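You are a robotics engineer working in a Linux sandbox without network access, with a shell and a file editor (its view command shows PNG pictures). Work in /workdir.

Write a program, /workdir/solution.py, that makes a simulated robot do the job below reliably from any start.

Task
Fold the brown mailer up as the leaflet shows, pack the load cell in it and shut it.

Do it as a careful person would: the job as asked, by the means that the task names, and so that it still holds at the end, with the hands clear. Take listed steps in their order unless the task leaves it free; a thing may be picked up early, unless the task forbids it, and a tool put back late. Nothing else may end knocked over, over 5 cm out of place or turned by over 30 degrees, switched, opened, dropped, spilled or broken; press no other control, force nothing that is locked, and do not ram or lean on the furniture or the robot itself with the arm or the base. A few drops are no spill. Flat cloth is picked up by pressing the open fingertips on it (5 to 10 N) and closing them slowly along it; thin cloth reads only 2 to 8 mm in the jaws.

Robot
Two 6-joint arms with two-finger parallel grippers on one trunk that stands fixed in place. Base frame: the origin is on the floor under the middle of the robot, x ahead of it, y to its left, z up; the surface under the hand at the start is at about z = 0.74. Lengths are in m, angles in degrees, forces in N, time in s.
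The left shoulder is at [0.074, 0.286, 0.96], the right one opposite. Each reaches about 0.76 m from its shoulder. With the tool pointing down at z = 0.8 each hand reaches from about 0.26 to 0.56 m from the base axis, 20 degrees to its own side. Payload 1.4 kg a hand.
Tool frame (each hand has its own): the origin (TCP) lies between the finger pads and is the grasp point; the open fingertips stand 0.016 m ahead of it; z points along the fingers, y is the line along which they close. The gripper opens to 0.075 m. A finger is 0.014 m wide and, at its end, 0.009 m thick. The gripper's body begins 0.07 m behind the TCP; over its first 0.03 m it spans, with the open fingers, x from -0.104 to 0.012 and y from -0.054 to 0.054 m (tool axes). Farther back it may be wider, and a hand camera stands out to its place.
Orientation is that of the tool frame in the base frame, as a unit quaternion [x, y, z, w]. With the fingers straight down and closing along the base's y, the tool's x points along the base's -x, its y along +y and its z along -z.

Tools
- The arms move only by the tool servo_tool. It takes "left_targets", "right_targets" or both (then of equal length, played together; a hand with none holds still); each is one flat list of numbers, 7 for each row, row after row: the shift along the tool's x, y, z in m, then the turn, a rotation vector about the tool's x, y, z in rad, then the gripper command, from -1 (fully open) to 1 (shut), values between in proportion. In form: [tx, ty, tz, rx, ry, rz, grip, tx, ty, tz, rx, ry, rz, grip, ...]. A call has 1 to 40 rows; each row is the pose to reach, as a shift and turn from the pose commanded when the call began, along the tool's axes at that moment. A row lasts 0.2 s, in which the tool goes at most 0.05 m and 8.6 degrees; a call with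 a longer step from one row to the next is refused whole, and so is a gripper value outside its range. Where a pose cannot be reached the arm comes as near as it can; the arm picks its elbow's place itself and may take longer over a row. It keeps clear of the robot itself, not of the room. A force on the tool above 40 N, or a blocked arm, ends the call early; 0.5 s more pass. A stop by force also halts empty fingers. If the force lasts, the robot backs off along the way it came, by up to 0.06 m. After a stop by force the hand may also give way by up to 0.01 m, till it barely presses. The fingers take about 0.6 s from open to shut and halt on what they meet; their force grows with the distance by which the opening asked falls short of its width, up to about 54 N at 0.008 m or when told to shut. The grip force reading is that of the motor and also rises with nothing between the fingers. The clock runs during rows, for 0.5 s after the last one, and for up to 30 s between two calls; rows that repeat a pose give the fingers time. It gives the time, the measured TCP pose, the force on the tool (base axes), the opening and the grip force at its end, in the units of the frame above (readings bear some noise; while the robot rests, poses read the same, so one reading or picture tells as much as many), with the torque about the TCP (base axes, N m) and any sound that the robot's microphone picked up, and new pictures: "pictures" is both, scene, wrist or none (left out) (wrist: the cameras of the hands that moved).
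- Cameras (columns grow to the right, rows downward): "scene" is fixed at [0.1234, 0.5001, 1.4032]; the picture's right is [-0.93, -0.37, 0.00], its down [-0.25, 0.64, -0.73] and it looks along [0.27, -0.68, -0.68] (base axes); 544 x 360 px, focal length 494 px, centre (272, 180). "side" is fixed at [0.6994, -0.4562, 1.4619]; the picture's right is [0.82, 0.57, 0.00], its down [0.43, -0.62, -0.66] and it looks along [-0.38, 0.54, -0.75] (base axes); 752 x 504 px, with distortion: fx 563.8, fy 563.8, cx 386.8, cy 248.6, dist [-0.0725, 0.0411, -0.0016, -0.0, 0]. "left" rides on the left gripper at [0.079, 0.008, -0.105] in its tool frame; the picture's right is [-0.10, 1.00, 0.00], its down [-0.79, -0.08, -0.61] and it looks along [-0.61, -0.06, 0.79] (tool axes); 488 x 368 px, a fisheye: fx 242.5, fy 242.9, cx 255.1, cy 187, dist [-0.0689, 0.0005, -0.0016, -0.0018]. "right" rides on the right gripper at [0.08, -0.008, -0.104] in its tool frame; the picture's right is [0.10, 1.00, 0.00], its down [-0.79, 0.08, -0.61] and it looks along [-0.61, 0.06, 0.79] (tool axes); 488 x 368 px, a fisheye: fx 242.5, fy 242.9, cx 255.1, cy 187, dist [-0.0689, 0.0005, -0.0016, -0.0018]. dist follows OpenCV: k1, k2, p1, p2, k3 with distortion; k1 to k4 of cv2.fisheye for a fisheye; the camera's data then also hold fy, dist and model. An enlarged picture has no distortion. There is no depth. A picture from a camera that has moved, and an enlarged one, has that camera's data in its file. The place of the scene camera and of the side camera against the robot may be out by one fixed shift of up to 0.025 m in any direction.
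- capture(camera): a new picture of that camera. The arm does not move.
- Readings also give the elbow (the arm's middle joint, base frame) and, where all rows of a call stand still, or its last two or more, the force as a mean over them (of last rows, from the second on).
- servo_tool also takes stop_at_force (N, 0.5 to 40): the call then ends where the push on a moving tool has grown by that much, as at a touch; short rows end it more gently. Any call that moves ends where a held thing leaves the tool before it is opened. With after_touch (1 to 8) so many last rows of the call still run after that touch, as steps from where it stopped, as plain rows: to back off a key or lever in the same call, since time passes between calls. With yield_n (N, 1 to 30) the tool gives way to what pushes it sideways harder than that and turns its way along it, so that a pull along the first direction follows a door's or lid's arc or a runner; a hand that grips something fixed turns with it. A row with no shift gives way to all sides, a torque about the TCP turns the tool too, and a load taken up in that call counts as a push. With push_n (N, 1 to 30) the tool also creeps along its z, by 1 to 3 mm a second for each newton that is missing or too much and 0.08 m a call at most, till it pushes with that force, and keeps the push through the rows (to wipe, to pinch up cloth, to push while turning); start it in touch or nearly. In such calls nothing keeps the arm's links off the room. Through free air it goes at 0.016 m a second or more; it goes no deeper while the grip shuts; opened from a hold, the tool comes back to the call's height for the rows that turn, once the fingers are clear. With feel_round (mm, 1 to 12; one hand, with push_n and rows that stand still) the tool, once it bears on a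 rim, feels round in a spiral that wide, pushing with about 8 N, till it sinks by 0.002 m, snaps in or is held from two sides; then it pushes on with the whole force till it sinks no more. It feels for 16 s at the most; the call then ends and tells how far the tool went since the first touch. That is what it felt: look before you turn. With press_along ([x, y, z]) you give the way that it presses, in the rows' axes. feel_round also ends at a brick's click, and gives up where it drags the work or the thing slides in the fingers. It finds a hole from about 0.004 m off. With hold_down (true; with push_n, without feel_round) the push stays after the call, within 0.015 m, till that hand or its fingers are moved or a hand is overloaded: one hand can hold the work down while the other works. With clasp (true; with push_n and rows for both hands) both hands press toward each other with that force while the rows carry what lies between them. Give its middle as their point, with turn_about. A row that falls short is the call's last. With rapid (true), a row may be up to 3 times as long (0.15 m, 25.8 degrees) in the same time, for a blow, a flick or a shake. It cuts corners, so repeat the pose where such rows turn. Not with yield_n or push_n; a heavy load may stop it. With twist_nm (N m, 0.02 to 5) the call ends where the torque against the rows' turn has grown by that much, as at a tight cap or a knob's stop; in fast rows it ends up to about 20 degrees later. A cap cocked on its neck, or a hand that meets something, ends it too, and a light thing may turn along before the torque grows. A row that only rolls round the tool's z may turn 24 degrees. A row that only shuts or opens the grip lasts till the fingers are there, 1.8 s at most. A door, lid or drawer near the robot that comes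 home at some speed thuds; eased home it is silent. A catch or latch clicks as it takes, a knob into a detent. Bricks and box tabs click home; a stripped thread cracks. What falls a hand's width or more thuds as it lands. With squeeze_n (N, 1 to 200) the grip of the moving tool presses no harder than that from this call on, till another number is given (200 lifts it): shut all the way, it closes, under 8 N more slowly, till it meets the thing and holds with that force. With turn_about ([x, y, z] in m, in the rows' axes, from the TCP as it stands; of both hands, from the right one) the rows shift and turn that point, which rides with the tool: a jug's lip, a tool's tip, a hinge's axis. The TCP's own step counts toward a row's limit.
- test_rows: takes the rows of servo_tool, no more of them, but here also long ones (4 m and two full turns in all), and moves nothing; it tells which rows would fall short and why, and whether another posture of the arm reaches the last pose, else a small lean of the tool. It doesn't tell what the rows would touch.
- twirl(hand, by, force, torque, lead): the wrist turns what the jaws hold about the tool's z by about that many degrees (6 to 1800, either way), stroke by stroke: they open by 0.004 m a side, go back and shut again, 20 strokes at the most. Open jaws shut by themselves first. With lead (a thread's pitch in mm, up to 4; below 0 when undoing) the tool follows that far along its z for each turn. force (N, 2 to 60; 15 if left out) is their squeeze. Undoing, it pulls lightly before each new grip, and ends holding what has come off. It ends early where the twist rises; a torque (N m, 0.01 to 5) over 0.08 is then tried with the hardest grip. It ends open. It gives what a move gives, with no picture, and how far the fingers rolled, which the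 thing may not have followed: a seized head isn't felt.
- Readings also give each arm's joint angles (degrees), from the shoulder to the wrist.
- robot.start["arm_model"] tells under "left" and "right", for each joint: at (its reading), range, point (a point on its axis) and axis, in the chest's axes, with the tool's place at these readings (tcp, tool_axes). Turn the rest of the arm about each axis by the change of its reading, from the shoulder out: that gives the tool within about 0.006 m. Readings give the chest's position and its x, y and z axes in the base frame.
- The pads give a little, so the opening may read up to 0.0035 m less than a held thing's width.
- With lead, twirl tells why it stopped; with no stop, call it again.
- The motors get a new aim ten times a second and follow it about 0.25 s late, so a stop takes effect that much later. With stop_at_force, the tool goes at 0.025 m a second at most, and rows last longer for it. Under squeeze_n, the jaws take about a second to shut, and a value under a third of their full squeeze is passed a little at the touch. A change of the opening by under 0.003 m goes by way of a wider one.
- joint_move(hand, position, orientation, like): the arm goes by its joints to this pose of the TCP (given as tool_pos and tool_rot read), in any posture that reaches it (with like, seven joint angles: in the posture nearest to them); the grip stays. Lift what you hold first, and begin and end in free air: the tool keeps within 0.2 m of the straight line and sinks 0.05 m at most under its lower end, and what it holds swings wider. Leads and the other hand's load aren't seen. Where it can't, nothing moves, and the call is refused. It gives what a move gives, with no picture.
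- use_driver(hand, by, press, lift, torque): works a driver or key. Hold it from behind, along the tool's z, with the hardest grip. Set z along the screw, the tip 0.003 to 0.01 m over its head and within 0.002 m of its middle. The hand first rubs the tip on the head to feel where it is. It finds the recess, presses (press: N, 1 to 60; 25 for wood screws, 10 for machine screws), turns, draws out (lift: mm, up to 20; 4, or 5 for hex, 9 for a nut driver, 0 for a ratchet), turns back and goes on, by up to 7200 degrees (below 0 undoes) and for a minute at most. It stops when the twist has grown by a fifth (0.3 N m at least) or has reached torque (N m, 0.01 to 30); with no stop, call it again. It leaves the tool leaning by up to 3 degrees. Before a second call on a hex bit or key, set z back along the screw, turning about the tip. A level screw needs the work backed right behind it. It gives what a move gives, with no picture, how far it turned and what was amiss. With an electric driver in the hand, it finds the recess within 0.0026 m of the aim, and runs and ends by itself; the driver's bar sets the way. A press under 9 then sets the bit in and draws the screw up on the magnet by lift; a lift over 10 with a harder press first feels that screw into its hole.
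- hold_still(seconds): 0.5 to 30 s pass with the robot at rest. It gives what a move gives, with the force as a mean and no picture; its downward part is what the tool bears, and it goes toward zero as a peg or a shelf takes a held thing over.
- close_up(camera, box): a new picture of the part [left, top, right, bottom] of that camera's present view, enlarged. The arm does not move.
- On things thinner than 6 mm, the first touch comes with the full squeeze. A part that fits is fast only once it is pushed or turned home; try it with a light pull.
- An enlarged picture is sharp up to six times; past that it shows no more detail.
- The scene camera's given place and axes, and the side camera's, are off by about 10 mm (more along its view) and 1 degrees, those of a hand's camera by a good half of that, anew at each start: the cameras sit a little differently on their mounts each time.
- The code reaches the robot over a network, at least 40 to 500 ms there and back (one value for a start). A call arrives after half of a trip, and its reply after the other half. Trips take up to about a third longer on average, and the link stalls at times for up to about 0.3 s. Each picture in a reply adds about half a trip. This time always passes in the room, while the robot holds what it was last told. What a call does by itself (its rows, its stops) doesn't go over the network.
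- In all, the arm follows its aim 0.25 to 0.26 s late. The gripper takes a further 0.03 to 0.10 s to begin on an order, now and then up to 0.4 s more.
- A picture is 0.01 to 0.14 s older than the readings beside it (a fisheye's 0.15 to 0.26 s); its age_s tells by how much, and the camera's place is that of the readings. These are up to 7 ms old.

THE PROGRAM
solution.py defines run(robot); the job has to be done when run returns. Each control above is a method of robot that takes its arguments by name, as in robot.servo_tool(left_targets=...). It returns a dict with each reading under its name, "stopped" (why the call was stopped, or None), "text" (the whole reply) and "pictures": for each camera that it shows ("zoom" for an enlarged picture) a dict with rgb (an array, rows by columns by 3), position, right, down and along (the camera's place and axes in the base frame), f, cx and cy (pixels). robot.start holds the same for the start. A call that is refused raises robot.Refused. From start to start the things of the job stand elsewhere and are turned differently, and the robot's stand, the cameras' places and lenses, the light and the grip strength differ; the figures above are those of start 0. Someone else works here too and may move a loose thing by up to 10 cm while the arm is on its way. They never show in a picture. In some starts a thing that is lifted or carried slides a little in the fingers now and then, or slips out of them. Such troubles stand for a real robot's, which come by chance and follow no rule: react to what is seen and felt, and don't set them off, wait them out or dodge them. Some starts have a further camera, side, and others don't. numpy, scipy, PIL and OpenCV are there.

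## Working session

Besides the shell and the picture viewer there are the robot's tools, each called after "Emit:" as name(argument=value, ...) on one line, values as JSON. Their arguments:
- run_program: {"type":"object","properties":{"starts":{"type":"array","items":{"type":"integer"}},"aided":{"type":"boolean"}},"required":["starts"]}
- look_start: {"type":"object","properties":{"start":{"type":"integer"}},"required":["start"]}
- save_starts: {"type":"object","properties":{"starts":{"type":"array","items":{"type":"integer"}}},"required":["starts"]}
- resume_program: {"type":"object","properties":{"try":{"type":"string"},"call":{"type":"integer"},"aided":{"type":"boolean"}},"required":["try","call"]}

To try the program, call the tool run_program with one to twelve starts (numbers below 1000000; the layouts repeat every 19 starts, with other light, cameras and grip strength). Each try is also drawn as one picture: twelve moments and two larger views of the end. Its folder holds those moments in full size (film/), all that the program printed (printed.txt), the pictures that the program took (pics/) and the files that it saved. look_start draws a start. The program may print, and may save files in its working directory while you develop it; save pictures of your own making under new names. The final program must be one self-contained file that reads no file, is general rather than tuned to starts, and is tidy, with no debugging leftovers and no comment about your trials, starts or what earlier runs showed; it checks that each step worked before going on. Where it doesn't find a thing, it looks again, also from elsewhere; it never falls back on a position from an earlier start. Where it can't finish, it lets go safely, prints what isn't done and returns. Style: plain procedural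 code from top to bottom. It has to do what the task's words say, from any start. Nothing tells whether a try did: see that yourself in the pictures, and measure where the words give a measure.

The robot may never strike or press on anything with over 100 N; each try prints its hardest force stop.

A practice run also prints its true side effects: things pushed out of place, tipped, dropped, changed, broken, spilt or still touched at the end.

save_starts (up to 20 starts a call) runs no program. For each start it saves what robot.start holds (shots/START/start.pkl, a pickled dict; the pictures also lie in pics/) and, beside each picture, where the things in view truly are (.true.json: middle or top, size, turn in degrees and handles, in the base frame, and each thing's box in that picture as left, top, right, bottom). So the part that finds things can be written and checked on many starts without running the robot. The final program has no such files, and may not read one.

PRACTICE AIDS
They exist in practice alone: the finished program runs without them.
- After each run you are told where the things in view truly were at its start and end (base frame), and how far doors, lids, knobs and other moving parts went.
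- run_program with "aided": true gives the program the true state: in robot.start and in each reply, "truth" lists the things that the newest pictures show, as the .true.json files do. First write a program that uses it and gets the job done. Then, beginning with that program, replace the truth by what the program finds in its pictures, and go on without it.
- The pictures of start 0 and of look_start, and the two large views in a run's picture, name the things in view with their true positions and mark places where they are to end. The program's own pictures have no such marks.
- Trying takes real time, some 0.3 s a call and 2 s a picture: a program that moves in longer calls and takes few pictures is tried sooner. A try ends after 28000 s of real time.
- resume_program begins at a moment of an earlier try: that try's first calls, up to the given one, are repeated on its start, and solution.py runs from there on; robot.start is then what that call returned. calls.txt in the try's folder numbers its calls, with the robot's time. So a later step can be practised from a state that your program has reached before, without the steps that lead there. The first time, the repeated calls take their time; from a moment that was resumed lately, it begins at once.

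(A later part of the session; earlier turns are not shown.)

```bash
cd /workdir/dev; cat geo.py key.py
```

```text
def ori(cam,lx=0,ly=0):
    """Fingers down with the camera towards azimuth cam, then pointed lx, ly degrees towards +x, +y."""
    return rv(np.radians([ly,-lx,0]))@rz(cam-180)@R0
def hand_boxes(gap):
    g=gap/2;B=[]
    for s in(-1,1):
        for x0,z0,z1,t in((-7,4,17,7.5),(-20,-8,4,8.5),(-34,-20,-8,11),(-52,-32,-20,15),(-78,-44,-32,20),(-104,-64,-44,23)):
            B.append((x0,8,min(s*g,s*(g+t)),max(s*g,s*(g+t)),z0,z1))
    B+=[(-104,12,-54,54,-86,-64),(-98,-14,-29,29,-112,-86),(-73,-15,-29,29,-195,-112),(-15,80,-12,12,-122,-110),(72,104,-22,22,-131,-99)]
    B=np.array(B,float).reshape(-1,3,2)/1000
    return B.mean(2),(B[...,1]-B[...,0])/2
def box_points(c,hf,step=0.012):
    out=[]
    for a,b in zip(c,hf):
        g=np.stack(np.meshgrid(*[np.linspace(-1,1,int(2*x/step)+2) for x in b]),-1).reshape(-1,3)
        out.append(a+b*g[np.abs(g).max(1)>.99])
    return np.concatenate(out)
def box_dist(P,c,hf):
    d=np.abs(P[:,None]-c)-hf
    return (np.linalg.norm(np.maximum(d,0),axis=2)+np.minimum(d.max(2),0)).min(1)
def arm_balls(h,T):
    q=np.radians(ik(h,T)[0]);sg=SIGN[h]
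    R=rv([0,0,-sg*q[0]]);p=np.array([0.06,sg*0.3,0.96])+R@[0.02,0,0];P=[]
    for a,link in zip(q[1:4],([0,0,0.264],[-0.06,0,0.245],[0,0,0.074])):
        R=R@rv([0,a,0]);p=p+R@link;P.append(p)
    return np.array([*np.linspace(P[0],P[1],7),P[2]+R@[-0.065,0,0],P[2]+R@[-0.05,0,-0.045]]),0.042
def gap_of(g): return 37.5*(1-g)
def clear(hands,M,ang={},tips=True):
    """hands: h->(T,grip). Returns least clearances in mm."""
    out={};P={};F=stack(ang)
    for h,(T,g) in hands.items():
        c,hf=hand_boxes(gap_of(g));L=box_points(c,hf,0.008);P[h]=apply(T,L);balls,r=arm_balls(h,T)
        out[h[0]+'reach']=ik(h,T)[1]/1000
        out[h[0]+'deck']=min(box_dist(P[h],np.array([[0,0,.86]]),np.array([[.207,.41,.025]])).min(),box_dist(balls,np.array([[0,0,.86]]),np.array([[.207,.41,.025]])).min()-r)
        body=L[:,2]<-0.008
        out[h[0]+'table']=P[h][body,2].min()-0.74
        Q=apply(np.linalg.inv(M),P[h][body]);best=(1,'')
        for i,n in enumerate(NAMES):
            l=apply(np.linalg.inv(F[i]),Q);uv=np.clip(np.round((l[:,:2]*1000+[200,150])*2),0,799).astype(int)
            d=np.hypot(DIST[i][uv[:,1],uv[:,0]],l[:,2]).min()-HALF
            best=min(best,(d,n))
        out[h[0]+'_'+best[1]]=best[0]
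    if len(hands)==2:
        d=1
        for a,b in(HANDS,HANDS[::-1]):
            T,g=hands[b];c,hf=hand_boxes(gap_of(g));Ti=np.linalg.inv(T);balls,r=arm_balls(a,hands[a][0])
            d=min(d,box_dist(apply(Ti,P[a]),c,hf).min(),box_dist(apply(Ti,balls),c,hf).min()-r,np.linalg.norm(balls[:,None]-arm_balls(b,T)[0],axis=2).min()-2*r)
        out['hands']=d
    return {k:int(round(v*1000)) for k,v in out.items()}
DIST=[cv2.distanceTransform(1-m,cv2.DIST_L2,5)/2000 for m in MASKS]
def low(R):
    c=np.array([(x,y,17.5) for x in(-7,0,7) for y in(-7.5,0,7.5)]);z=(c@R.T)[:,2];return c[z<z.min()+.6].mean(0)
def hold(h,x,y,H,f=14):
    hp=low(H)
    go(h,(cmd(h,(x,y,70),H,hp),1),cmd(h,(x,y,12),H,hp));go(h,cmd(h,(x,y,2),H,hp),cmd(h,(x,y,3),H,hp,(0,0,-f)),step=.005,hold=1);rep(h,'hold',hp)
def seen(h,p,ang={}):
    Tcm=np.linalg.inv(true_pose(h)@S['X'][h])@S['M']
    Tcm,n,N,e,_=fit_view(p,Tcm,ang,reaches=(12,8,5,3,3))
    return np.linalg.inv(S['X'][h]@Tcm)
def grip_for(w): return 1-w/37.5
def opening(h): return S['last'][h+'_opening']*1000
def tang():
    out={}
    for n,t in S['truth'].items():
        if 'now' in t:
            w=n.split()[2:];s={'left':'L','right':'R'}.get(w[0],'');k=' '.join(w[1:] if s else w)
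            out[{'front wall':'front','back wall':'back','lid':'lid','tuck flap':'flap','outer wall':'outer','wall top':'top','inner wall':'inner','front ear':'fear','back ear':'bear','lid wing':'wing'}[k]+s]=t['now']
    return out
def relook(h,r=None):
    r=r or go(h,S['cmd'][h],hold=2,pictures='wrist')
    G=seen(h,r['pictures'][h],tang());S['M']=true_pose(h)@np.linalg.inv(G);return G

# ---- keyframes in the mailer's frame (mm)
END=np.array([0,0,17.5])
def key(p,R,pt=END,gap=0,F=(0,0,0),ang=None,M=None):
    return dict(p=np.array(p,float),R=R,pt=np.array(pt,float),gap=gap,F=np.array(F,float),ang=ang,M=M)
def corner(R,n,gap=0):
    """The point of the fingertips that leads when the hand moves along n."""
    d=R.T@n;return np.array([7*np.tanh(8*d[0]),(7.5+gap/2)*np.tanh(8*d[1]),17.5])
def lean(cam,az,by):
    """Fingers down, camera towards azimuth cam, then the hand leant over towards azimuth az."""
    return rv(np.radians(by)*np.array([-np.sin(np.radians(az)),np.cos(np.radians(az)),0]))@rz(cam-180)@R0
def on(panel,u,v,ang,w=-1.4):
    F=frames(ang)[panel];return apply(F,mm(u,v,w))*1000,F[:3,2]
def touch(panel,u,v,ang,R,off=0,f=0,gap=0):
    p,n=on(panel,u,v,ang,-1.4-off);return key(p,R,corner(R,n,gap),gap,f*n,dict(ang))
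def shift(k,d,**kw): return {**k,'p':k['p']+d,**kw}
def back_off(k,d,**kw): return shift(k,-d*k['R'][:,2],**{'F':np.zeros(3),**kw})
def pinch(panel,u,v,ang,d,side,gap=0,F=(0,0,0)):
    """Fingers astride a panel, pointing along azimuth d of the flat blank."""
    P=frames(ang)[panel];z=P[:3,:3]@rz(d)[:,0];y=side*P[:3,2]
    return key(apply(P,mm(u,v,0))*1000,np.stack([np.cross(y,z),y,z],1),END,gap,F,dict(ang))
def press(x,y,R,f=14): return key((x,y,2.8),R,corner(R,[0,0,-1]),0,(0,0,-f))
def world(k):
    return (S['M'] if k['M'] is None else k['M'])@pose(mm(*k['p'])-k['R']@mm(*k['pt']),k['R'])
def command(h,k):
    M=S['M'] if k['M'] is None else k['M']
    q,m=ik(h,world(k));q=q-S['dq'][h]+np.degrees(jac(h,q,k['pt']).T@(M[:3,:3]@k['F'])/STIFF);C=fk(h,q)
    if ik(h,C)[1]<0.5 or m<-5: raise RuntimeError(f'out of reach {h} {q} {k["p"]}')
    return C,grip_for(k['gap'])
def do(h,*keys,**kw): return go(h,*[command(h,k) for k in keys],**kw)
def do2(L,R,**kw): return go2([command('left',k) for k in L],[command('right',k) for k in R],**kw)
def flat(x,y,yaw): return pose([x,y,.74],rz(yaw))
def check(h,keys,other=None,ang={},each=False):
    worst={};o=HANDS[h=='left']
    for i,k in enumerate(keys):
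        H={h:(world(k),grip_for(k['gap']))}
        if other: H[o]=(world(other),grip_for(other['gap']))
        c=clear(H,S['M'] if k['M'] is None else k['M'],k['ang'] or ang)
        if each: print(i,c)
        for n,v in c.items():
            m=n[:2] if '_' in n else n
            if v<worst.get(m,(1e9,))[0]: worst[m]=(v,n,i)
    return ' '.join(f'{n}={v}@{i}' for v,n,i in worst.values())
def state(tag='',h=None,pt=END):
    t=S['truth']['brown mailer']
    say(tag,'t',S['last']['clock'],*([h[0],where(h,pt),'F',force(h,pt)] if h else []),'|',' '.join(('%s=%.1f' if S.get('only') else '%s=%.0f')%(k,v) for k,v in tang().items() if abs(v)>2 and (not S.get('only') or k in S['only'])),'|',t['centre'],t['yaw'],t['tilt'])
def peek(tag='',h=None,cam='side',move=True):
    snap(cam,0.2)
    if move: retruth()
    state(tag,h)
```

```bash
cd /workdir/dev; cat s1.py s3.py s4.py e15.py
```

```text
def resync(h,T):
    r=ROBOT.joint_move(hand=h,position=T[:3,3].tolist(),orientation=Rot.from_matrix(T[:3,:3]).as_quat().tolist())
    S['cmd'][h]=T.copy();note(r)
def retruth():
    S['M']=pose(mailer()[:3,3]+S.setdefault('bias',S['M'][:3,3]-mailer()[:3,3]),mailer()[:3,:3])
def slide(h,goal,N=5):
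    W=ori(180,10);pt=low(W);p=np.array([0,30,2.8])
    go(h,(cmd(h,(0,30,60),W,pt),1),cmd(h,(0,30,10),W,pt))
    go(h,cmd(h,p,W,pt),cmd(h,p,W,pt,(0,0,-N)),step=.008,hold=1);rep(h,'press',pt)
    to=apply(np.linalg.inv(S['M']),[*goal,.7428])*1000;d=(to-p)/np.linalg.norm(to-p);F=d*.4*N+[0,0,-N]
    go(h,cmd(h,p,W,pt,F),cmd(h,to,W,pt,F),step=.015,hold=1);say(to);rep(h,'slid',pt)
    p=where(h,pt);p[2]=2.8
    go(h,cmd(h,p,W,pt),cmd(h,p+[0,0,60],W,pt),step=.02,hold=2,pictures='wrist');retruth();rep(h,'up',pt)
def spin(h,by,N=12):
    a=np.degrees(np.arctan2(S['M'][1,0],S['M'][0,0]));c=150-a-by/2;p=np.array([0,30,2.8]);pt=(0,0,17.5)
    go(h,(cmd(h,(0,30,60),ori(c)),-1));relook(h);go(h,cmd(h,(0,30,10),ori(c)))
    go(h,cmd(h,p,ori(c)),cmd(h,p,ori(c),pt,(0,0,-N)),step=.008,hold=1);rep(h,'press')
    go(h,*[cmd(h,p,ori(c+u),pt,(0,0,-N)) for u in np.linspace(0,by,13)],turn=6,hold=2,pictures='wrist');rep(h,('spun',by,N))
    p=where(h,pt);p[2]=2.8
    go(h,cmd(h,p,ori(c+by)),cmd(h,p+[0,0,60],ori(c+by)),step=.02,hold=2,pictures='wrist');retruth();rep(h,'up')
def stroke(h,x,lean,w=62,press=22,y0=-98,sq=20,ws=(50,47,44,41,39)):
    def look(tag,r):
        G=seen(h,r['pictures'][h],tang());o=opening(h)/2
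        rep(h,tag,(0,o+3.7,17.5));say('   open %.1f grip %.1f'%(2*o,r[h+'_grip_force']),'seen out',apply(G,mm(0,-o,17.5))*1000,'in',apply(G,mm(0,o+3.7,17.5))*1000)
    W=ori(180,0,3.2);pt=(0,w/2+3.7,17.5);y=y0+w+3.7
    go(h,(cmd(h,(x,y,60),W,pt),grip_for(w)));relook(h)
    mid=(0,w/2-12,17.5);P=np.array([x,y,2.8])+W@(np.array(mid)-pt)
    go(h,cmd(h,P+[0,0,8],W,mid));go(h,cmd(h,P,W,mid),cmd(h,P,W,mid,(0,0,-press)),step=.008,hold=1)
    look('squeeze',go(h,(S['cmd'][h],grip_for(ws[0])),hold=1,squeeze_n=sq,pictures='wrist'))
    tip=where(h,(0,-opening(h)/2,17.5));rows=[]
    for a,o in zip([0,-4,-9,-15,*np.linspace(-22,-lean,4)],list(ws[1:])+[ws[-1]]*9):
        pt=(0,max(o,42)/2+7.5,17.5);P=np.array([tip[0],tip[1]+max(o,42)+7.5,2.8])
        rows.append((cmd(h,P,ori(180,0,a),pt,(0,1,-press*(1+a/200))),grip_for(o)))
    look('lift',play({h:rows+rows[-1:]},pictures='wrist'))
    W=ori(180,0,-lean);g=grip_for(min(75,opening(h)+12))
    go(h,(cmd(h,P,W,pt,(0,0,-4)),g),(cmd(h,P+[0,-4,10],W,pt),g),step=.04,squeeze_n=200)
    look('up',go(h,cmd(h,P+[0,-4,40],ori(180,0,-lean/2),pt),cmd(h,P+[0,0,70],ori(180,0,0),pt),hold=2,pictures='wrist'))
def stroke2(h,x,th0,lean=40,last=10,press=16):
    t=np.radians(th0);edge=np.array([-44-48.4*np.cos(t)-1.4*np.sin(t),1.4+48.4*np.sin(t)-1.4*np.cos(t)])
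    w=74;W=ori(180,0,1);pt=(0,w/2+7.5,17.5);y=edge[0]-6+w+7.5
    go(h,(cmd(h,(x,y,70),W,pt),grip_for(w)));relook(h)
    go(h,cmd(h,(x,y,10),W,pt));go(h,cmd(h,(x,y,2.8),W,pt),cmd(h,(x,y,2.8),W,pt,(0,0,-press)),step=.008)
    rows=[];c=edge[1]-2.8
    for a in np.linspace(0,lean,8):
        u=np.array([-np.cos(np.radians(a)),np.sin(np.radians(a))]);b=np.array([y+44,1.4])+c*np.array([u[1],-u[0]])
        o=-b@u+np.sqrt((b@u)**2-b@b+48.4**2)-7.5-2;pt=(0,o/2+7.5,17.5)
        rows.append((cmd(h,(x,y,2.8),ori(180,0,-a),pt,(0,0,-press)),grip_for(o)))
    play({h:rows+rows[-1:]},pictures='wrist',squeeze_n=20);rep(h,'rolled',pt);say(o,opening(h))
    W=ori(180,0,-lean);g=grip_for(74);P=np.array([x,y,2.8]);pt=(0,44.5,17.5)
    go(h,(cmd(h,P,W,(0,o/2+7.5,17.5),(0,0,-6)),grip_for(o)),(cmd(h,P,W,pt,(0,0,-4)),g),(cmd(h,P+[0,0,4],W,pt),g),step=.03,squeeze_n=200)
    go(h,cmd(h,P+[0,-4,30],ori(180,0,-lean/2),pt),cmd(h,P+[0,0,70],ori(180,0,0),pt),hold=2,pictures='wrist');rep(h,'up')
def wall_pose(h,x,th,r,F=(0,0,0),sg=-1,lean=None):
    t=np.radians(th);return cmd(h,(x,sg*(44+r*np.cos(t)),1.4+r*np.sin(t)),ori(180,0,sg*((lean or th)-90)),F=F)
def back_keys(x=0):
    R=lean(180,90,62);P=lambda r,a,R=R:key((x,44+r*np.cos(np.radians(a)),r*np.sin(np.radians(a))),R,(0,-7.5,17.5),ang={'back':a})
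    up=[P(149,12),P(148,25),P(147,40),P(145,55),P(143,70),P(141,85),P(139,100),P(137,112)]
    down=[P(139,100),P(140,85),P(138,70),P(120,66),P(90,63),P(60,58),P(42,54)]
    R=lean(180,90,50)
    over=[touch('back',x,86,{'back':b},lean(180,90,l),f=f) for b,l,f in ((70,60,2),(85,55,3),(100,50,3.5),(110,45,4),(120,40,4),(128,35,4))]
    return up,down,over
def planar(M): return np.array([M[0,3],M[1,3],np.degrees(np.arctan2(M[1,0],M[0,0]))])
def carry(h,goal,x=22,side=1,d=90,now=None,th=88):
    now=tang()['front'] if now is None else now
    P=lambda a,gap,f=0:pinch('front',x,-66,{'front':a},d,side,gap,(0,0,-f))
    a0=max(now,55);first={**P(now,26),'R':P(max(now+10,46),0)['R']}
    do(h,back_off(first,55),first,P(a0,26)if 0 else {**first,'R':P(a0,0)['R']})
    do(h,{**first,'R':P(a0,0)['R'],'gap':0},squeeze_n=40)
    ks=[P(a,0,2) for a in np.linspace(a0,th,4)];A=planar(S['M']);D=np.array(goal)-A;D[2]=(D[2]+180)%360-180
    ks+=[{**P(th,0,1),'M':flat(*(A+u*D))} for u in np.linspace(0,1,12)]
    do(h,*ks,step=.02,turn=6,hold=1);S['M']=flat(*goal)
    k=shift(P(th,74),(0,-12,0));do(h,shift(P(th,36),(0,-6,0)),k,step=.004,squeeze_n=200)
    do(h,back_off(k,60))
def park(h): go(h,pose([0.29,SIGN[h]*0.26,0.95],R0))
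def back_op():
    R=lean(180,90,50);H=lean(180,-90,40);a=tang()['front']
    p,_=on('front',20,-84,{'front':a},1.4);U=lean(180,-90,15)
    do2([key((0,262,60),R),key((0,262,10),R)],[key(p+[0,0,40],U),key(p+[0,0,6],U)])
    p=np.array([20,-78,4.])
    do('right',key(p,U,corner(U,[0,0,-1]),F=(0,0,-1.5)),step=.01,hold=1);peek('tilt','right',move=False)
    do('left',key((0,192,14),R));peek('under','left',move=False)
    do('right',key(p+[0,0,40],U),step=.01);do('right',key(p+[0,0,60],U),key((0,-22,70),H));peek('let go')
    k=press(0,-22,H,20)
    do('right',shift(k,(0,0,25),F=np.zeros(3)));do('right',shift(k,0,F=np.zeros(3)),k,step=.008,hold=1);peek('hold','right',move=False);mark('backhold')
    ks=back_keys()
    for part in (ks[:3],ks[3:7],ks[7:]):
        do('left',*part,step=.015,hold=1);peek(part[-1]['ang'],'left',move=False)
    note(ROBOT.hold_still(seconds=10))
    do('left',*[shift(k,0,F=np.zeros(3)) for k in ks[:5:-1]],back_off(ks[6],50))
    do('right',shift(k,0,F=np.zeros(3)),back_off(k,90));peek('back done');mark('back')
SIDE={'left':-1,'right':1};TAG={'left':'L','right':'R'}
def other(h): return HANDS[h=='left']
def mirrored(s,az): return az if s>0 else 180-az
def wall_hold(h,a=90,gap=0,f=3,x=35,tilt=45,v=-74):
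    s=SIDE[h];return pinch('front',s*x,v,{'front':a},90+s*tilt,-s,gap,(0,0,-f))
def ear_keys(h,wall,ang,to=155):
    s=SIDE[h];name=wall[0]+'ear'+TAG[h];v=-62 if wall=='front' else 60
    R=lean(mirrored(s,-20),mirrored(s,-10 if wall=='front' else -25),48)
    A=lambda a:{**ang,name:a}
    ks=[touch(name,s*99,v+4*(wall=='back'),A(0),R,8 if wall=='front' else 16)]+[touch(name,s*99,v,A(a),R,f=1.5) for a in np.linspace(10,to,9)]
    return ks
def side_R(s,out,front): return rx(front)@ry(s*out)@rz(-90-180)@R0
def side_keys(h,ang,y=-8,front=35):
    s=SIDE[h];t=TAG[h];ks=[]
    for o,tp,i,out in ((15,3,2,55),(35,5,3,55),(55,6,4,50),(75,8,5,45),(90,12,8,40),(90,25,20,30),(90,40,35,20),(90,52,48,10)):
        A={**ang,'outer'+t:o,'top'+t:tp,'inner'+t:i}
        ks.append(touch('inner'+t,s*158,y,A,side_R(s,out,front*min(1,o/75)),f=1.5))
    return ks
def straddle_keys(h,ang,y=-8,front=35):
    s=SIDE[h];t=TAG[h];ks=[]
    for tp,i,xo,out in ((52,48,84,5),(62,58,80,0),(70,68,76,0),(78,78,74.6,0),(90,90,74.6,0)):
        A={**ang,'outer'+t:90,'top'+t:tp,'inner'+t:i};p,n=on('inner'+t,s*158,y,A)
        R=side_R(s,out,front);gap=xo-s*p[0];k=key(p,R,corner(R,[-s,0,0])*[0,0,1]+[0,-s*np.sign(R[0,1])*gap/2,0],gap,(0,0,0),A);ks.append(k)
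    return ks
def free(k,**kw): return {**k,'F':np.zeros(3),**kw}
def see(tag,h=None,pt=END,move=False):
    capture(h or 'scene')
    if move: retruth()
    state(tag,h,pt)
def take_wall(h):
    a=tang()['front'];b=max(a+12,65);k={**wall_hold(h,a,30,0),'R':wall_hold(h,b)['R']}
    do(h,shift(back_off(k,45),(0,0,40)),back_off(k,45),k)
    do(h,{**k,'gap':0},squeeze_n=45)
    do(h,*[wall_hold(h,u) for u in np.linspace(b,90,3)],hold=1);see('held',h,move=True)
def drop_wall(h):
    do(h,wall_hold(h,80),wall_hold(h,62,f=1));k=wall_hold(h,62,40,0)
    do(h,k,squeeze_n=200);do(h,back_off(k,45),shift(back_off(k,70),(0,0,50)));see('dropped',h,move=True)
def fold_ear(h,wall):
    ks=ear_keys(h,wall,tang());s=SIDE[h]
    do(h,shift(ks[0],(s*60,0,60)),shift(ks[0],(s*30,0,5)),ks[0])
    do(h,*ks[1:],step=.012,hold=6);see(wall+' ear',h,ks[-1]['pt'])
    do(h,*[free(k) for k in ks[-1:3:-2]],shift(free(ks[4]),(s*40,0,40)));see('  rest',h)
def move_held(h,k,goal):
    A=planar(S['M']);D=np.array(goal)-A;D[2]=(D[2]+180)%360-180
    do(h,*[{**k,'M':flat(*(A+u*D))} for u in np.linspace(0,1,10)],step=.02,turn=6,hold=1);S['M']=flat(*goal)
def tilted(s,a):
    p=mm(-s*73.2,0,0);R=ry(-s*a);return S['M']@pose(p-R@p,R)
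def roll_keys(h,ang,y=-6,front=30,u=162):
    s=SIDE[h];t=TAG[h];ks=[]
    for o,tp,i,out,gap,f in ((15,3,2,55,0,1),(35,5,3,55,0,1),(55,6,4,50,0,1),(75,8,5,45,0,1),(90,12,8,40,10,2),(90,35,10,40,30,3),(90,60,10,40,45,3),(90,85,10,40,None,3),
            (90,100,12,38,None,4),(90,98,28,30,None,4),(90,95,45,22,None,3),(90,92,62,14,None,3),(90,90,78,6,None,3),(90,90,90,0,None,2)):
        A={**ang,'outer'+t:o,'top'+t:tp,'inner'+t:i};R=side_R(s,out,front*min(1,o/75))
        p,n=on('inner'+t,s*u,y,A);d=R.T@n;side=-s*np.sign(R[0,1]);lead=3.75+3.75*np.tanh(8*d[1]*side)
        if gap is None: gap=(74.6-s*p[0])/np.cos(np.radians(out))-lead
        ks.append(key(p,R,(7*np.tanh(8*d[0]),side*(gap/2+lead),17.5),gap,f*n,A))
    return ks
def eye_key(h,p,target,up):
    z=np.array(target,float)-p;z/=np.linalg.norm(z);x=np.cross(z,up);x/=np.linalg.norm(x)
    T=pose(mm(*p),np.stack([x,np.cross(z,x),z],1))@np.linalg.inv(S['X'][h])
    return key(T[:3,3]*1000,T[:3,:3],(0,0,0),74)
def zoom_at(h,p,r):
    P=S['lens'][h];X=apply(np.linalg.inv(true_pose(h)@S['X'][h])@S['M'],mm(*p));q=project(P,X);w=max(41,P['f']*r/1000/np.linalg.norm(X))
    return zoom(h,[max(0,q[0]-w),max(0,q[1]-w*.75),min(488,q[0]+w),min(368,q[1]+w*.75)])
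def fold_side(h):
    o=other(h);s=SIDE[h];A={**tang(),'front':76};ks=roll_keys(h,A);R=ks[0]['R'];pt=corner(R,[0,0,-1])
    do(h,key((s*215,-8,80),R,pt),key((s*205,-8,4),R,pt))
    H=wall_hold(o,76)
    do(o,H,{**H,'M':tilted(s,11)},hold=1)
    do(h,key((s*166,-8,4),R,pt))
    play({o:path(o,[command(o,H)],.01),h:path(h,[command(h,ks[0])],.01)})
    do(h,*ks[1:4],step=.015,hold=1)
    do(o,wall_hold(o,88),hold=1);see('up',h,move=True)
    do(h,*ks[4:9],step=.008,hold=1);see('over',h);mark('over')
    P=lambda out,gap,z=12,f=0,x=76:key((s*x,-4,z),side_R(s,out,30),(0,s*np.sign(side_R(s,0,30)[0,1])*gap/2,17.5),gap,(0,0,-f))
    do(h,P(28,46,12,2),P(15,42,12,2),P(5,38,12,1),step=.008,turn=4,hold=2);see('down %.1f'%opening(h),h)
    do(h,P(0,10,12,0,74.6),step=.004,hold=1);see('shut %.1f'%opening(h),h)
    p=where(h);p[0]=s*69.7
    P=lambda out,f=0:key(p,side_R(s,out,30),END,0,(0,0,-f))
    do(h,P(0,4),hold=2,squeeze_n=10)
    do(h,P(-12,4),turn=3,hold=2);see('seated %.1f'%opening(h),h)
    do(h,{**P(-6),'gap':34},squeeze_n=200);do(h,{**back_off(P(0),70),'gap':34},hold=1);see('out',h)
def lid_hold(h,back,lid=0,gap=0,x=45,v=135,tilt=50):
    s=SIDE[h];return pinch('lid',s*x,v,{'back':back,'lid':lid},270-s*tilt,s,gap)
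def main():
    S['only']=['outerR','topR','innerR','front','back','lid','flap'];h='right'
    R=lean(0,-40,45);sg=np.sign(R[1,1])
    def K(b,l=0,off=0,f=0):
        p,n=on('flap',36,205,{'back':b,'lid':l},-1.4-off);return key(p,R,(0,sg*37,17.5),74,f*n,{'back':b,'lid':l})
    say(check(h,[K(63,0,10),K(75),K(90),K(90,30)],wall_hold('left')))
    k=K(63,0,10);do(h,shift(k,(80,0,20)),k)
    for b,l in ((68,0),(74,0),(80,0),(86,0),(90,4),(90,10)):
        do(h,K(b,l,f=1),step=.008,hold=1);see(str(b),h)
    k=K(80,0,10);do(h,k,shift(k,(80,0,20)));see('free',h)
    park(h);drop_wall('left');mark('backup')
```

```bash
cd /workdir/dev; cat vis.py fit.py cal.py e3.py lib.py a12.py dry.py mk.py
```

```text
# ---- the mailer's panels (mm, laid flat): parent, hinge point, hinge axis, outline
def mirror(p): return [(-x,y) for x,y in p[::-1]]
def both(p): return p+mirror(p)
PANELS={'base':(None,None,None,both([(73.2,-44),(73.2,44)])),
 'front':('base',(0,-44),(-1,0),[(70.2,-92.4),(70.2,-44),(-70.2,-44),(-70.2,-92.4),(-10.9,-92.4),(-9.4,-86.9),(-5.4,-83),(0,-81.5),(5.4,-83),(9.4,-86.9),(10.9,-92.4)]),
 'back':('base',(0,44),(1,0),both([(70.2,44),(70.2,93.2)])),
 'lid':('back',(0,93.2),(1,0),both([(62.3,93.2),(62.3,177.6)])),
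 'flap':('lid',(0,177.6),(1,0),both([(57.2,177.6),(57.2,199),(55.6,207),(51,213.8),(44.3,218.4),(36.2,220)]))}
for _n,_p,_x,_o in (('outer','base',73.2,[(73.2,-44),(79,-45.4),(122.3,-45.4),(122.3,45.4),(79,45.4),(73.2,44)]),
    ('top','outer',122.3,[(122.3,-41.2),(129.2,-41.2),(129.2,41.2),(122.3,41.2)]),
    ('inner','top',129.2,[(129.2,-41.2),(175.7,-38.4),(175.7,-10),(178.7,-8),(178.7,8),(175.7,10),(175.7,38.4),(129.2,41.2)]),
    ('fear','front',70.2,[(70.2,-90.2),(84.5,-89.5),(109.6,-75),(109.6,-50.5),(106,-47),(70.2,-47)]),
    ('bear','back',70.2,[(70.2,47),(106,47),(109.6,50.5),(109.6,75.5),(84.5,90),(70.2,90.8)]),
    ('wing','lid',62.3,[(62.3,95.8),(69,97),(76,101),(83,107),(89.5,113.5),(96,122),(101.8,131.5),(101.8,157),(62.3,170.5)])):
    for _s,_t in ((1,'R'),(-1,'L')):
        PANELS[_n+_t]=(_p+_t if _p in('outer','top') else _p,(_s*_x,0),(0,-_s),_o if _s>0 else mirror(_o))
HALF=0.0014
def frames(ang):
    F={}
    for n,(par,pt,ax,_) in PANELS.items():
        if par is None: F[n]=pose([0,0,HALF],np.eye(3));continue
        R=rv(np.array([*ax,0.])*np.radians(ang.get(n,0)));p=np.array([*pt,0])/1000
        F[n]=F[par]@pose(p-R@p,R)
    return F
def apply(T,X): return np.asarray(X)@T[:3,:3].T+T[:3,3]
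def cam_pose(p):
    U,_,V=np.linalg.svd(np.stack([p['right'],p['down'],p['along']],1))
    return pose(p['position'],U@V)
def project(p,X):
    """Pixels of points given in the camera's frame."""
    r=np.hypot(X[...,0],X[...,1])+1e-12
    if p.get('model')=='fisheye':
        t=np.arctan2(r,X[...,2]);k=p['dist']
        xy=X[...,:2]*(t*(1+t**2*(k[0]+t**2*(k[1]+t**2*(k[2]+t**2*k[3]))))/r)[...,None]
    else:
        xy=X[...,:2]/np.maximum(X[...,2:],1e-4)
        if 'dist' in p:
            k=p['dist'];s=np.minimum((xy**2).sum(-1),1.5);x,y=xy[...,0],xy[...,1]
            xy=xy*(1+s*(k[0]+s*(k[1]+s*k[4])))[...,None]+np.stack([2*k[2]*x*y+k[3]*(s+2*x*x),k[2]*(s+2*y*y)+2*k[3]*x*y],-1)
    return xy*[p['f'],p.get('fy',p['f'])]+[p['cx']-0.5,p['cy']-0.5]
def sample(im,q):
    s=q.shape[:-1];q=q.reshape(-1,q.shape[-2],2).astype(np.float32)
    return cv2.remap(im,q[...,0],q[...,1],cv2.INTER_LINEAR).reshape(*s,*im.shape[2:])

NAMES=list(PANELS)
def rim_points():
    pts,dirs,own=[],[],[]
    for i,n in enumerate(NAMES):
        o=np.array(PANELS[n][3],float)
        if np.sum(o[:,0]*np.roll(o[:,1],-1)-o[:,1]*np.roll(o[:,0],-1))<0: o=o[::-1]
        for a,b in zip(o,np.roll(o,-1,0)):
            L=np.linalg.norm(b-a);k=max(1,int(L/4))
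            for u in (np.arange(k)+.5)/k:
                pts.append([*(a+u*(b-a))/1000,0]);dirs.append([*(b-a)/L,0]);own.append(i)
    return np.array(pts),np.array(dirs),np.array(own)
RIM,ALONG,OWNER=rim_points()
OUT=np.cross(ALONG,[0,0,1])
MASKS=np.zeros((len(NAMES),800,800),np.uint8)
for _i,_n in enumerate(NAMES): cv2.fillPoly(MASKS[_i],[np.round((np.array(PANELS[_n][3])+[200,150])*2*8).astype(np.int32)],1,shift=3)
def stack(ang):
    F=frames(ang);return np.array([F[n] for n in NAMES])
def hits(F,eye,X):
    """For rays from eye through X: the ray parameter (1 at X) at which each panel is met, inf if it is not."""
    Fi=np.linalg.inv(F);e=Fi[:,:3,:3]@eye+Fi[:,:3,3]
    d=np.einsum('pij,nj->pni',Fi[:,:3,:3],X-eye)
    best=np.full(d.shape[:2],np.inf)
    for z in (-HALF,HALF):
        t=(z-e[:,2:3])/np.where(np.abs(d[...,2])<1e-9,1e-9,d[...,2])
        uv=np.clip(np.round(((e[:,None,:2]+t[...,None]*d[...,:2])*1000+[200,150])*2),0,799).astype(int)
        inside=MASKS[np.arange(len(F))[:,None],uv[...,1],uv[...,0]]>0
        best=np.minimum(best,np.where(inside&(t>0),t,np.inf))
    return best
def features(p):
    im=cv2.GaussianBlur(p['rgb'].astype(np.float32),(0,0),0.7)
    r,g,b=im[...,0],im[...,1],im[...,2]
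    warm=np.log((r+4)/(g+4))
    card=(warm>0.15)&(warm<0.45)&(g>b+3)&(r>40)
    k=np.exp(-np.median(warm[card])) if card.sum()>50 else 0.78
    return np.dstack([g-k*r,warm,np.log(im.mean(-1)+5)])
def silhouette(p,Tcm,F):
    eye=np.linalg.inv(Tcm)[:3,3];R=F[OWNER,:3,:3]
    rot=lambda V:np.einsum('nij,nj->ni',R,V)
    X=rot(RIM)+F[OWNER,:3,3];t=rot(ALONG);up=R[:,:,2];o=rot(OUT)
    w=np.cross(t,X-eye);w/=np.linalg.norm(w,axis=1)[:,None]
    w*=np.sign((w*o).sum(1))[:,None]
    side=np.sign((w*up).sum(1))
    X=X+up*(side*HALF)[:,None]
    free=~np.isfinite(hits(F,eye,X+w*0.002)).any(0)&~np.isfinite(hits(F,eye,X+w*0.005)).any(0)
    q=project(p,apply(Tcm,X));tq=project(p,apply(Tcm,X+t*0.001))-q
    n=np.stack([tq[:,1],-tq[:,0]],1);n/=np.linalg.norm(n,axis=1)[:,None]+1e-9
    n*=np.sign((n*(project(p,apply(Tcm,X+w*0.001))-q)).sum(1))[:,None]
    H,W=p['rgb'].shape[:2]
    ok=free&(q[:,0]>4)&(q[:,0]<W-5)&(q[:,1]>4)&(q[:,1]<H-5)&(apply(Tcm,X)[:,2]>0.01)
    local=RIM+np.outer(side*HALF,[0,0,1])
    return np.nonzero(ok)[0],local[ok],q[ok],n[ok]
def find_edges(feat,q,n,reach):
    s=np.arange(-reach-3,reach+3.01,0.5)
    P=sample(feat,q[:,None]+s[None,:,None]*n[:,None])
    g=P[...,0];d=g[:,8:-4]-g[:,4:-8];s=s[6:-6]
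    ok=(P[:,:-12,1]>0.10)&(P[:,12:,1]<0.08)&(g[:,12:]>8)
    sc=np.where(ok,d,0)*np.exp(-0.5*(s/reach)**2)
    j=np.clip(sc.argmax(1),1,len(s)-2);i=np.arange(len(q))
    a,b,c=d[i,j-1],d[i,j],d[i,j+1]
    off=s[j]+0.25*np.clip((c-a)/np.maximum(2*b-a-c,1e-6),-2,2)
    return off,sc[i,j]>3
def twist(v): return pose(v[:3],rv(v[3:6]))
def fit_view(p,Tcm,ang={},reaches=(22,16,10,6,4,3,3)):
    feat=features(p);F=stack(ang)
    for reach in reaches:
        idx,local,q,n=silhouette(p,Tcm,F)
        off,ok=find_edges(feat,q,n,reach)
        X=(np.einsum('nij,nj->ni',F[OWNER[idx],:3,:3],local)+F[OWNER[idx],:3,3])[ok];q,n,off=q[ok],n[ok],off[ok]
        J=np.stack([((project(p,apply(Tcm@twist(np.eye(6)[k]*1e-5),X))-q)*n).sum(1)/1e-5 for k in range(6)],1)
        v=np.zeros(6)
        for _ in range(5):
            w=1/(1+((off-J@v)/(reach*0.2))**2)
            v=np.linalg.solve((J.T*w)@J+np.diag([1e4]*3+[1e2]*3),(J.T*w)@off)
        Tcm=Tcm@twist(v)
    return Tcm,ok.sum(),len(ok),np.median(np.abs(off-J@v)),(idx[ok],off-J@v)
def draw(p,Tcm,ang={},k=2):
    im=cv2.resize((255*(p['rgb'][...,::-1]/255.)**.75).astype(np.uint8),None,fx=k,fy=k,interpolation=cv2.INTER_CUBIC);F=stack(ang)
    X=np.einsum('nij,nj->ni',F[OWNER,:3,:3],RIM)+F[OWNER,:3,3]
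    vis=hits(F,np.linalg.inv(Tcm)[:3,3],X).min(0)>0.95
    for u in (project(p,apply(Tcm,X[vis]))+.5)*k*16: cv2.circle(im,tuple(np.clip(u,-1e6,1e6).astype(int).tolist()),20,(0,0,255),-1,cv2.LINE_AA,4)
    return im

TIP=np.array([0.005,0.0385,0.016])
def find_tip(gray,guess):
    K=4;x0,y0=np.round(guess).astype(int)-[30,32]
    w=cv2.resize(gray[y0:y0+80,x0:x0+60],None,fx=K,fy=K,interpolation=cv2.INTER_CUBIC)
    dark=np.percentile(w[-10*K:],15);light=np.percentile(w[:25*K],40)
    n,lab,st,_=cv2.connectedComponentsWithStats((w<dark+0.5*(light-dark)).astype(np.uint8))
    v,u=np.nonzero(lab==1+np.argmax(st[1:,4]));top=v<v.min()+1.5*K
    return np.array([u[top].mean()+.5,v.min()+.5])/K-.5+[x0,y0]
def calibrate(views,M0):
    """views: (hand, tool reading, picture, mailer in camera frame)"""
    X0={};tips={};lens={}
    for h in HANDS:
        mine=[v for v in views if v[0]==h]
        X0[h]=np.linalg.inv(mine[-1][1])@cam_pose(mine[-1][2]);lens[h]={k:v for k,v in mine[-1][2].items() if k!='rgb'}
        gray=np.median([v[2]['rgb'].mean(-1) for v in mine],0).astype(np.float32)
        tips[h]=np.array([find_tip(gray,project(lens[h],apply(np.linalg.inv(X0[h]),TIP*[1,s,1]))) for s in(-1,1)])
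    Q=[ik(v[0],v[1])[0] for v in views]
    def unpack(P):
        return M0@pose([P[0],P[1],0],rv([0,0,P[2]])),{h:np.degrees(P[3+12*i:9+12*i]) for i,h in enumerate(HANDS)},{h:X0[h]@twist(P[9+12*i:15+12*i]) for i,h in enumerate(HANDS)}
    prior=np.array([.03,.03,.1]+2*([.035]*6+[.006,.006,.009]+[.01]*3))
    def res(P):
        M,dq,X=unpack(P);out=[]
        for q,(h,_,_,Tcm) in zip(Q,views):
            G=fk(h,q+dq[h]);E=G@X[h]@Tcm@np.linalg.inv(M);tip=apply(G,[0,0,.016])
            out+=[*(apply(E,tip)-tip)*1000,*np.degrees(Rot.from_matrix(E[:3,:3]).as_rotvec())*4]
        for h in HANDS: out+=list(3*(project(lens[h],apply(np.linalg.inv(X[h]),[TIP*[1,-1,1],TIP]))-tips[h]).ravel())
        return np.r_[out,0.7*P/prior]
    s=least_squares(res,np.zeros(27),loss='soft_l1',f_scale=1.5,x_scale=prior)
    M,S['dq'],S['X']=unpack(s.x);S['lens']=lens
    say('cal',s.x[:3]*[1000,1000,57.3],S['dq'],s.x[9:15]*([1000]*3+[57.3]*3),s.x[21:27]*([1000]*3+[57.3]*3))
    say(s.fun[:6*len(views)].reshape(-1,6).std(0),np.abs(s.fun[:6*len(views)]).max(),s.fun[6*len(views):6*len(views)+8]/3)
    return M
def true_pose(h,r=None): return fk(h,ik(h,reading(h,r))[0]+S['dq'][h])
def resync(h,T):
    r=ROBOT.joint_move(hand=h,position=T[:3,3].tolist(),orientation=Rot.from_matrix(T[:3,:3]).as_quat().tolist())
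    S['cmd'][h]=T.copy();note(r);show(h,'jm')
def main():
    M=mailer();c=M[:3,3];views=[]
    for h in HANDS: resync(h,pose([0.27,SIGN[h]*0.3,1.0],R0))
    for h,sg in (('left',1),('right',-1)):
        az=np.degrees(np.arctan2(c[1]-sg*.3,c[0]-.06))
        for (dx,dy,z,yaw,tilt,roll) in [(0,0,.16,0,-10,0),(-.03,.06,.08,50,-10,0),(.03,-.05,.07,-50,-15,0),(.05,0,.1,0,-30,20),(-.06,0,.07,0,5,-20),(0,-.06,.12,20,-30,0)]:
            T=pose(c+rz(az)@[dx,dy,z],rz(az)@ry(tilt)@rx(roll)@rz(yaw)@R0)
            assert ik(h,T)[1]>1,ik(h,T)
            p=go(h,T,hold=2,pictures='wrist')['pictures'][h]
            say(h,ik(h,reading(h))[0]-ik(h,T)[0])
            Tcm,n,N,e,_=fit_view(p,np.linalg.inv(cam_pose(p))@M);views.append((h,reading(h),p,Tcm))
        go(h,pose([0.27,sg*0.3,0.95],R0))
    S['M']=calibrate(views,M)
    mark('cal')
    for h in HANDS:
        q0=np.array([30,40,80,40,90,0.])
        go(h,fk(h,q0))
        for d in (3,-3,-2.75,-2.5,-2.25,-2,-1.5,-1,0,1,0.5,0,-0.5,-1):
            go(h,fk(h,q0+d),step=.01,turn=2)
            say(h,d,np.round((ik(h,reading(h))[0]-q0-d)*10,1),S['last'][h+'_wrist_force'])
        note(ROBOT.hold_still(seconds=2))
        say(h,d,np.round((ik(h,reading(h))[0]-q0-d)*10,1))
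        go(h,pose([0.27,SIGN[h]*0.3,0.95],R0))
import os
os.chdir('/workdir/dev')
for f in 'base kin vis fit cal mov geo key'.split(): exec(open('/workdir/dev/'+f+'.py').read())
from functools import lru_cache
@lru_cache(None)
def hand_pts(gap):
    c,hf=hand_boxes(gap);return box_points(c,hf,0.005),box_points(c,hf,0.012),c,hf
def gaps(h,k,other=None,ang=None,skip=(),tip=8):
    """clearances (mm); points within tip mm of the finger ends are ignored against panels in skip"""
    M=S['M'] if k['M'] is None else k['M'];T=world(k);L,Lc,c,hf=hand_pts(round(k['gap']));P=apply(T,L);F=stack(k['ang'] or ang or {});out={}
    out['reach']=ik(h,T)[1]
    balls,r=arm_balls(h,T);D=(np.array([[0,0,.86]]),np.array([[.207,.41,.025]]))
    out['deck']=1000*min(box_dist(P,*D).min(),box_dist(balls,*D).min()-r)
    body=L[:,2]<0.0175-tip/1000
    out['table']=1000*(P[L[:,2]<-.02,2].min()-.74);out['tipz']=1000*(P[:,2].min()-.74)
    Q=apply(np.linalg.inv(M),P)
    for i,n in enumerate(NAMES):
        l=apply(np.linalg.inv(F[i]),Q[body] if n in skip else Q);uv=np.clip(np.round((l[:,:2]*1000+[200,150])*2),0,799).astype(int)
        out[n]=1000*(np.hypot(DIST[i][uv[:,1],uv[:,0]],l[:,2]).min()-HALF)
    if other:
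        o=HANDS[h=='left'];U=world(other);_,Oc,oc,ohf=hand_pts(round(other['gap']));ob,_=arm_balls(o,U)
        A=np.linalg.inv(U)@T;B=np.linalg.inv(A)
        out['hands']=1000*min(box_dist(apply(A,Lc),oc,ohf).min(),box_dist(apply(B,Oc),c,hf).min(),box_dist(apply(np.linalg.inv(U),balls),oc,ohf).min()-r,box_dist(apply(np.linalg.inv(T),ob),c,hf).min()-r,np.linalg.norm(balls[:,None]-ob,axis=2).min()-2*r)
    return out
def low_(g,lim=20): return ' '.join(f'{n}={v:.0f}' for n,v in sorted(g.items(),key=lambda x:x[1]) if v<lim)
def table(h,keys,other=None,ang=None,skip=(),lim=20):
    for i,k in enumerate(keys): print(' ',i,k['p'],low_(gaps(h,k,other,ang,skip),lim))
def render(items,ang,name='/workdir/pics/a.png',views=((-90,20),(0,10),(-90,89)),scale=1.3,M=None):
    """items: list of keys (mailer frame)"""
    ims=[]
    for az,el in views:
        d=np.array([np.cos(np.radians(el))*np.cos(np.radians(az)),np.cos(np.radians(el))*np.sin(np.radians(az)),np.sin(np.radians(el))]);r=np.cross([0,0,1],d);r/=np.linalg.norm(r);u=np.cross(d,r)
        im=np.full((460,520,3),255,np.uint8);px=lambda X:np.c_[260+scale*1000*X@r,300-scale*1000*X@u].astype(np.int32)
        for n,F in frames(ang).items(): cv2.polylines(im,[px(apply(F,np.c_[np.array(PANELS[n][3])/1000,np.zeros(len(PANELS[n][3]))]))],True,(30,90,160),1,cv2.LINE_AA)
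        for k,col in zip(items,[(200,0,0),(0,140,0),(0,0,220),(120,120,120)]*5):
            T=np.linalg.inv(S['M'])@world(k)
            for c,hf in zip(*hand_boxes(k['gap'])):
                X=apply(T,c+hf*np.array([[a,b,e] for a in(-1,1) for b in(-1,1) for e in(-1,1)]));cv2.polylines(im,[cv2.convexHull(px(X))],True,col,1,cv2.LINE_AA)
        ims.append(im)
    cv2.imwrite(name,np.hstack(ims))
exec(open('/workdir/dev/lib.py').read());exec(open('s3.py').read());exec(open('s4.py').read())
import itertools
S['dq']={h:np.zeros(6) for h in HANDS}
Ms=[flat(.43,.03,-90),flat(.43,.15,-90)]
def score(wall,e,u,v,off,cam,az,by,back):
    w={}
    for M,h in ((Ms[0],'left'),(Ms[1],'right')):
        S['M']=M;s=SIDE[h];name=wall[0]+'ear'+TAG[h]
        A={'front':88,'back':back,name:e}
        if wall=='front':A['bear'+TAG[h]]=82
        k=touch(name,s*u,v,A,lean(mirrored(s,cam),mirrored(s,az),by),off)
        if ik(h,world(k))[1]<3: return -9,{}
        g=gaps(h,k,wall_hold(other(h),tilt=35));
        g[name]=gaps(h,k,skip=(name,),tip=16)[name]+6 if off==0 else g[name]+4
        g['tipz']+=8;g['table']-=6;g['hands']-=10;g['deck']-=15;g['reach']*=2
        for n in('base','outer'+TAG[h]):g[n]+=6
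        for n,x in g.items():w[n]=min(w.get(n,99),x)
    return min(w.values()),w
for wall,v,cases in (('back',68,((0,18),(30,0),(90,0),(125,0),(155,0))),('front',-64,((0,14),(90,0),(155,0)))):
  for e,off in cases:
    res=[]
    for cam,az,by in itertools.product((-120,-90,-60,-30,0,30),(-60,-45,-30,-15,0,15),(25,35,45,55)):
        sc,w=score(wall,e,99,v,off,cam,az,by,68);res.append((sc,cam,az,by,w))
    res.sort(key=lambda r:-r[0]);print(wall,e)
    for r in res[:5]:print('  %.0f'%r[0],r[1:4],low_(r[4],r[0]+6))
import os,sys
os.makedirs('/tmp/dry',exist_ok=True);os.chdir('/tmp/dry');open('out.txt','w').close()
G={'__name__':'dry'};exec(compile(open('/workdir/solution.py').read(),'solution.py','exec'),G)
np=G['np'];S=G['S'];Rot=G['Rot']
class Fake:
    def r(s,new={}):
        r=dict(S['last']);r['stopped']=None;r.pop('truth',None)
        for h in G['HANDS']:
            T=new.get(h,S['cmd'][h]);r[h+'_tool_pos']=T[:3,3];r[h+'_tool_rot']=Rot.from_matrix(T[:3,:3]).as_quat()
        r['pictures']={};return r
    def servo_tool(s,**k):
        new={}
        for h in G['HANDS']:
            if h+'_targets' in k:
                for row in np.reshape(k[h+'_targets'],(-1,7)):
                    new[h]=S['cmd'][h]@G['pose'](row[:3],G['rv'](row[3:6]));q,m=G['ik'](h,new[h])
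                    if m<0.3: G['say']('DRY row out of reach',h,q,S['n']);break
        o={h:(new.get(h,S['cmd'][h]),S['grip'][h]) for h in G['HANDS']};c=G['clear'](o,S['M'])
        bad={n:v for n,v in c.items() if '_' not in n and v<8 and 'reach' not in n}
        if bad: G['say']('DRY',S['n'],bad)
        return s.r(new)
    def hold_still(s,**k): return s.r()
    def joint_move(s,hand,position,orientation,**k): return s.r({hand:G['pose'](position,Rot.from_quat(orientation).as_matrix())})
G['zoom']=G['peek']=G['retruth']=G['snap']=G['relook']=G['capture']=G['state']=lambda *a,**k:None
G['run'](Fake());print(open('out.txt').read())
import sys,pickle,base64,glob,os
os.chdir('/workdir/dev')
libs=[l for l in 'base kin vis fit cal mov geo key'.split() if os.path.exists(l+'.py')]
s=''.join(open(f+'.py').read() for f in libs+sys.argv[1].split('+'))
if len(sys.argv)>2:
    d=glob.glob(f'/workdir/runs/{int(sys.argv[2]):03d}_*')[0]
    st=pickle.load(open(d+'/marks.pkl','rb'))[sys.argv[3]]
    s=s.replace('STATE=None','STATE=%r'%base64.b64encode(pickle.dumps(st)).decode())
    print('resume',os.path.basename(d),'call',st['n'])
open('/workdir/solution.py','w').write(s)
```

```bash
cd /workdir; sed -n '/def main/,$p' runs/032_start10/solution.py 2>/dev/null | head -40; ls runs/033_start10; sed -n '/def main/,$p' runs/033_start10/solution.py | head -40; cat runs/033_start10/out.txt | cut -c1-200 | head -40
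```

```text
def main():
    retruth();H=lean(180,-90,40);k=press(0,-22,H,20)
    up,down,over=back_keys()
    for part in (up[:2],up[2:4],up[4:6],up[6:],down[:3],down[3:5],down[5:],over[:3],over[3:]):
        do('left',*part,step=.015,hold=1,pictures='wrist');state(part[-1]['p'],'left',part[-1]['pt'])
    note(ROBOT.hold_still(seconds=10))
    do('left',*[shift(k,0,F=np.zeros(3)) for k in over[::-1]],back_off(over[0],110))
    do('right',shift(k,0,F=np.zeros(3)),back_off(k,90),pictures='both');retruth();state('back done');mark('back')
calls.txt
film
film.png
log.pkl
marks.pkl
out.txt
pics
printed.txt
solution.py
def main():
    retruth();park('left')
    carry('right',(.39,.07,-62),x=22,side=1);see('carried','right',move=True);mark('II')
    do('right',key((60,-60,120),lean(-90,-60,30)))
    take_wall('right');move_held('right',wall_hold('right'),(.43,.09,-90));see('moved','right',move=True);mark('heldR')
    fold_ear('left','front');fold_ear('left','back');park('left');drop_wall('right');park('right')
    take_wall('left')
    fold_ear('right','front');fold_ear('right','back');mark('ears');snap('scene',.2)
carried t 173.1 r [ 25.8 -86.7  79.9] F [-0.1 -0.   1. ] | front=48 back=65 | [0.407, 0.089, 0.741] -57.0 0
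== mark II call 80 t 173.1
held t 184.6 r [ 37.5 -51.4  33.9] F [-0.5  0.2 -3.6] | front=88 back=63 | [0.41, 0.096, 0.742] -55.0 0
moved t 187.6 r [ 37.7 -48.9  34.9] F [ 0.5 -1.6 -2.3] | front=86 back=64 | [0.446, 0.096, 0.742] -88.0 1
== mark heldR call 87 t 187.6
front ear t 196.2 l [-45.4 -34.1  17. ] F [-0.2 -1.6  1.4] | fearL=148 front=85 back=64 | [0.445, 0.096, 0.742] -88.0 1
  rest t 198.2 l [-125.6  -29.5   53.6] F [-1.1 -0.5  2.1] | fearL=80 front=85 back=64 | [0.445, 0.096, 0.742] -88.0 1
back ear t 205.1 l [-44.   44.9  26.4] F [ 0.6  0.6 -1.1] | fearL=80 front=86 back=64 | [0.444, 0.096, 0.742] -88.0 1
  rest t 207.1 l [-131.    31.8   59.1] F [-0.4 -0.2  1.2] | fearL=80 front=86 back=64 | [0.444, 0.096, 0.742] -88.0 1
dropped t 214.9 r [ 86.7 -89.6 120.7] F [ 1.1 -0.8  1.2] | fearL=80 front=50 back=64 | [0.45, 0.103, 0.741] -86.0 0
held t 227.1 l [-34.5 -43.6  32.7] F [-0.1 -0.7 -2.8] | fearL=80 front=88 back=64 | [0.453, 0.104, 0.741] -85.0 0
front ear t 236.1 r [ 53.7 -29.1  15.7] F [-2.7 -1.2 -0.7] | fearL=80 front=88 back=64 fearR=152 | [0.456, 0.108, 0.742] -84.0 0
  rest t 238.1 r [125.6 -26.8  54.5] F [ 0.7 -0.4  1.1] | fearL=80 front=88 back=64 fearR=83 | [0.456, 0.108, 0.742] -84.0 0
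back ear t 244.7 r [49.1 47.  28. ] F [-2.1  1.  -2.1] | fearL=80 front=88 back=65 fearR=83 bearR=153 | [0.457, 0.111, 0.742] -83.0 0
  rest t 246.7 r [130.2  34.9  60.2] F [ 0.8 -0.6  1.2] | fearL=80 front=88 back=65 fearR=71 bearR=83 | [0.456, 0.111, 0.741] -84.0 0
== mark ears call 117 t 246.7
== mark end call 118 t 246.7
```

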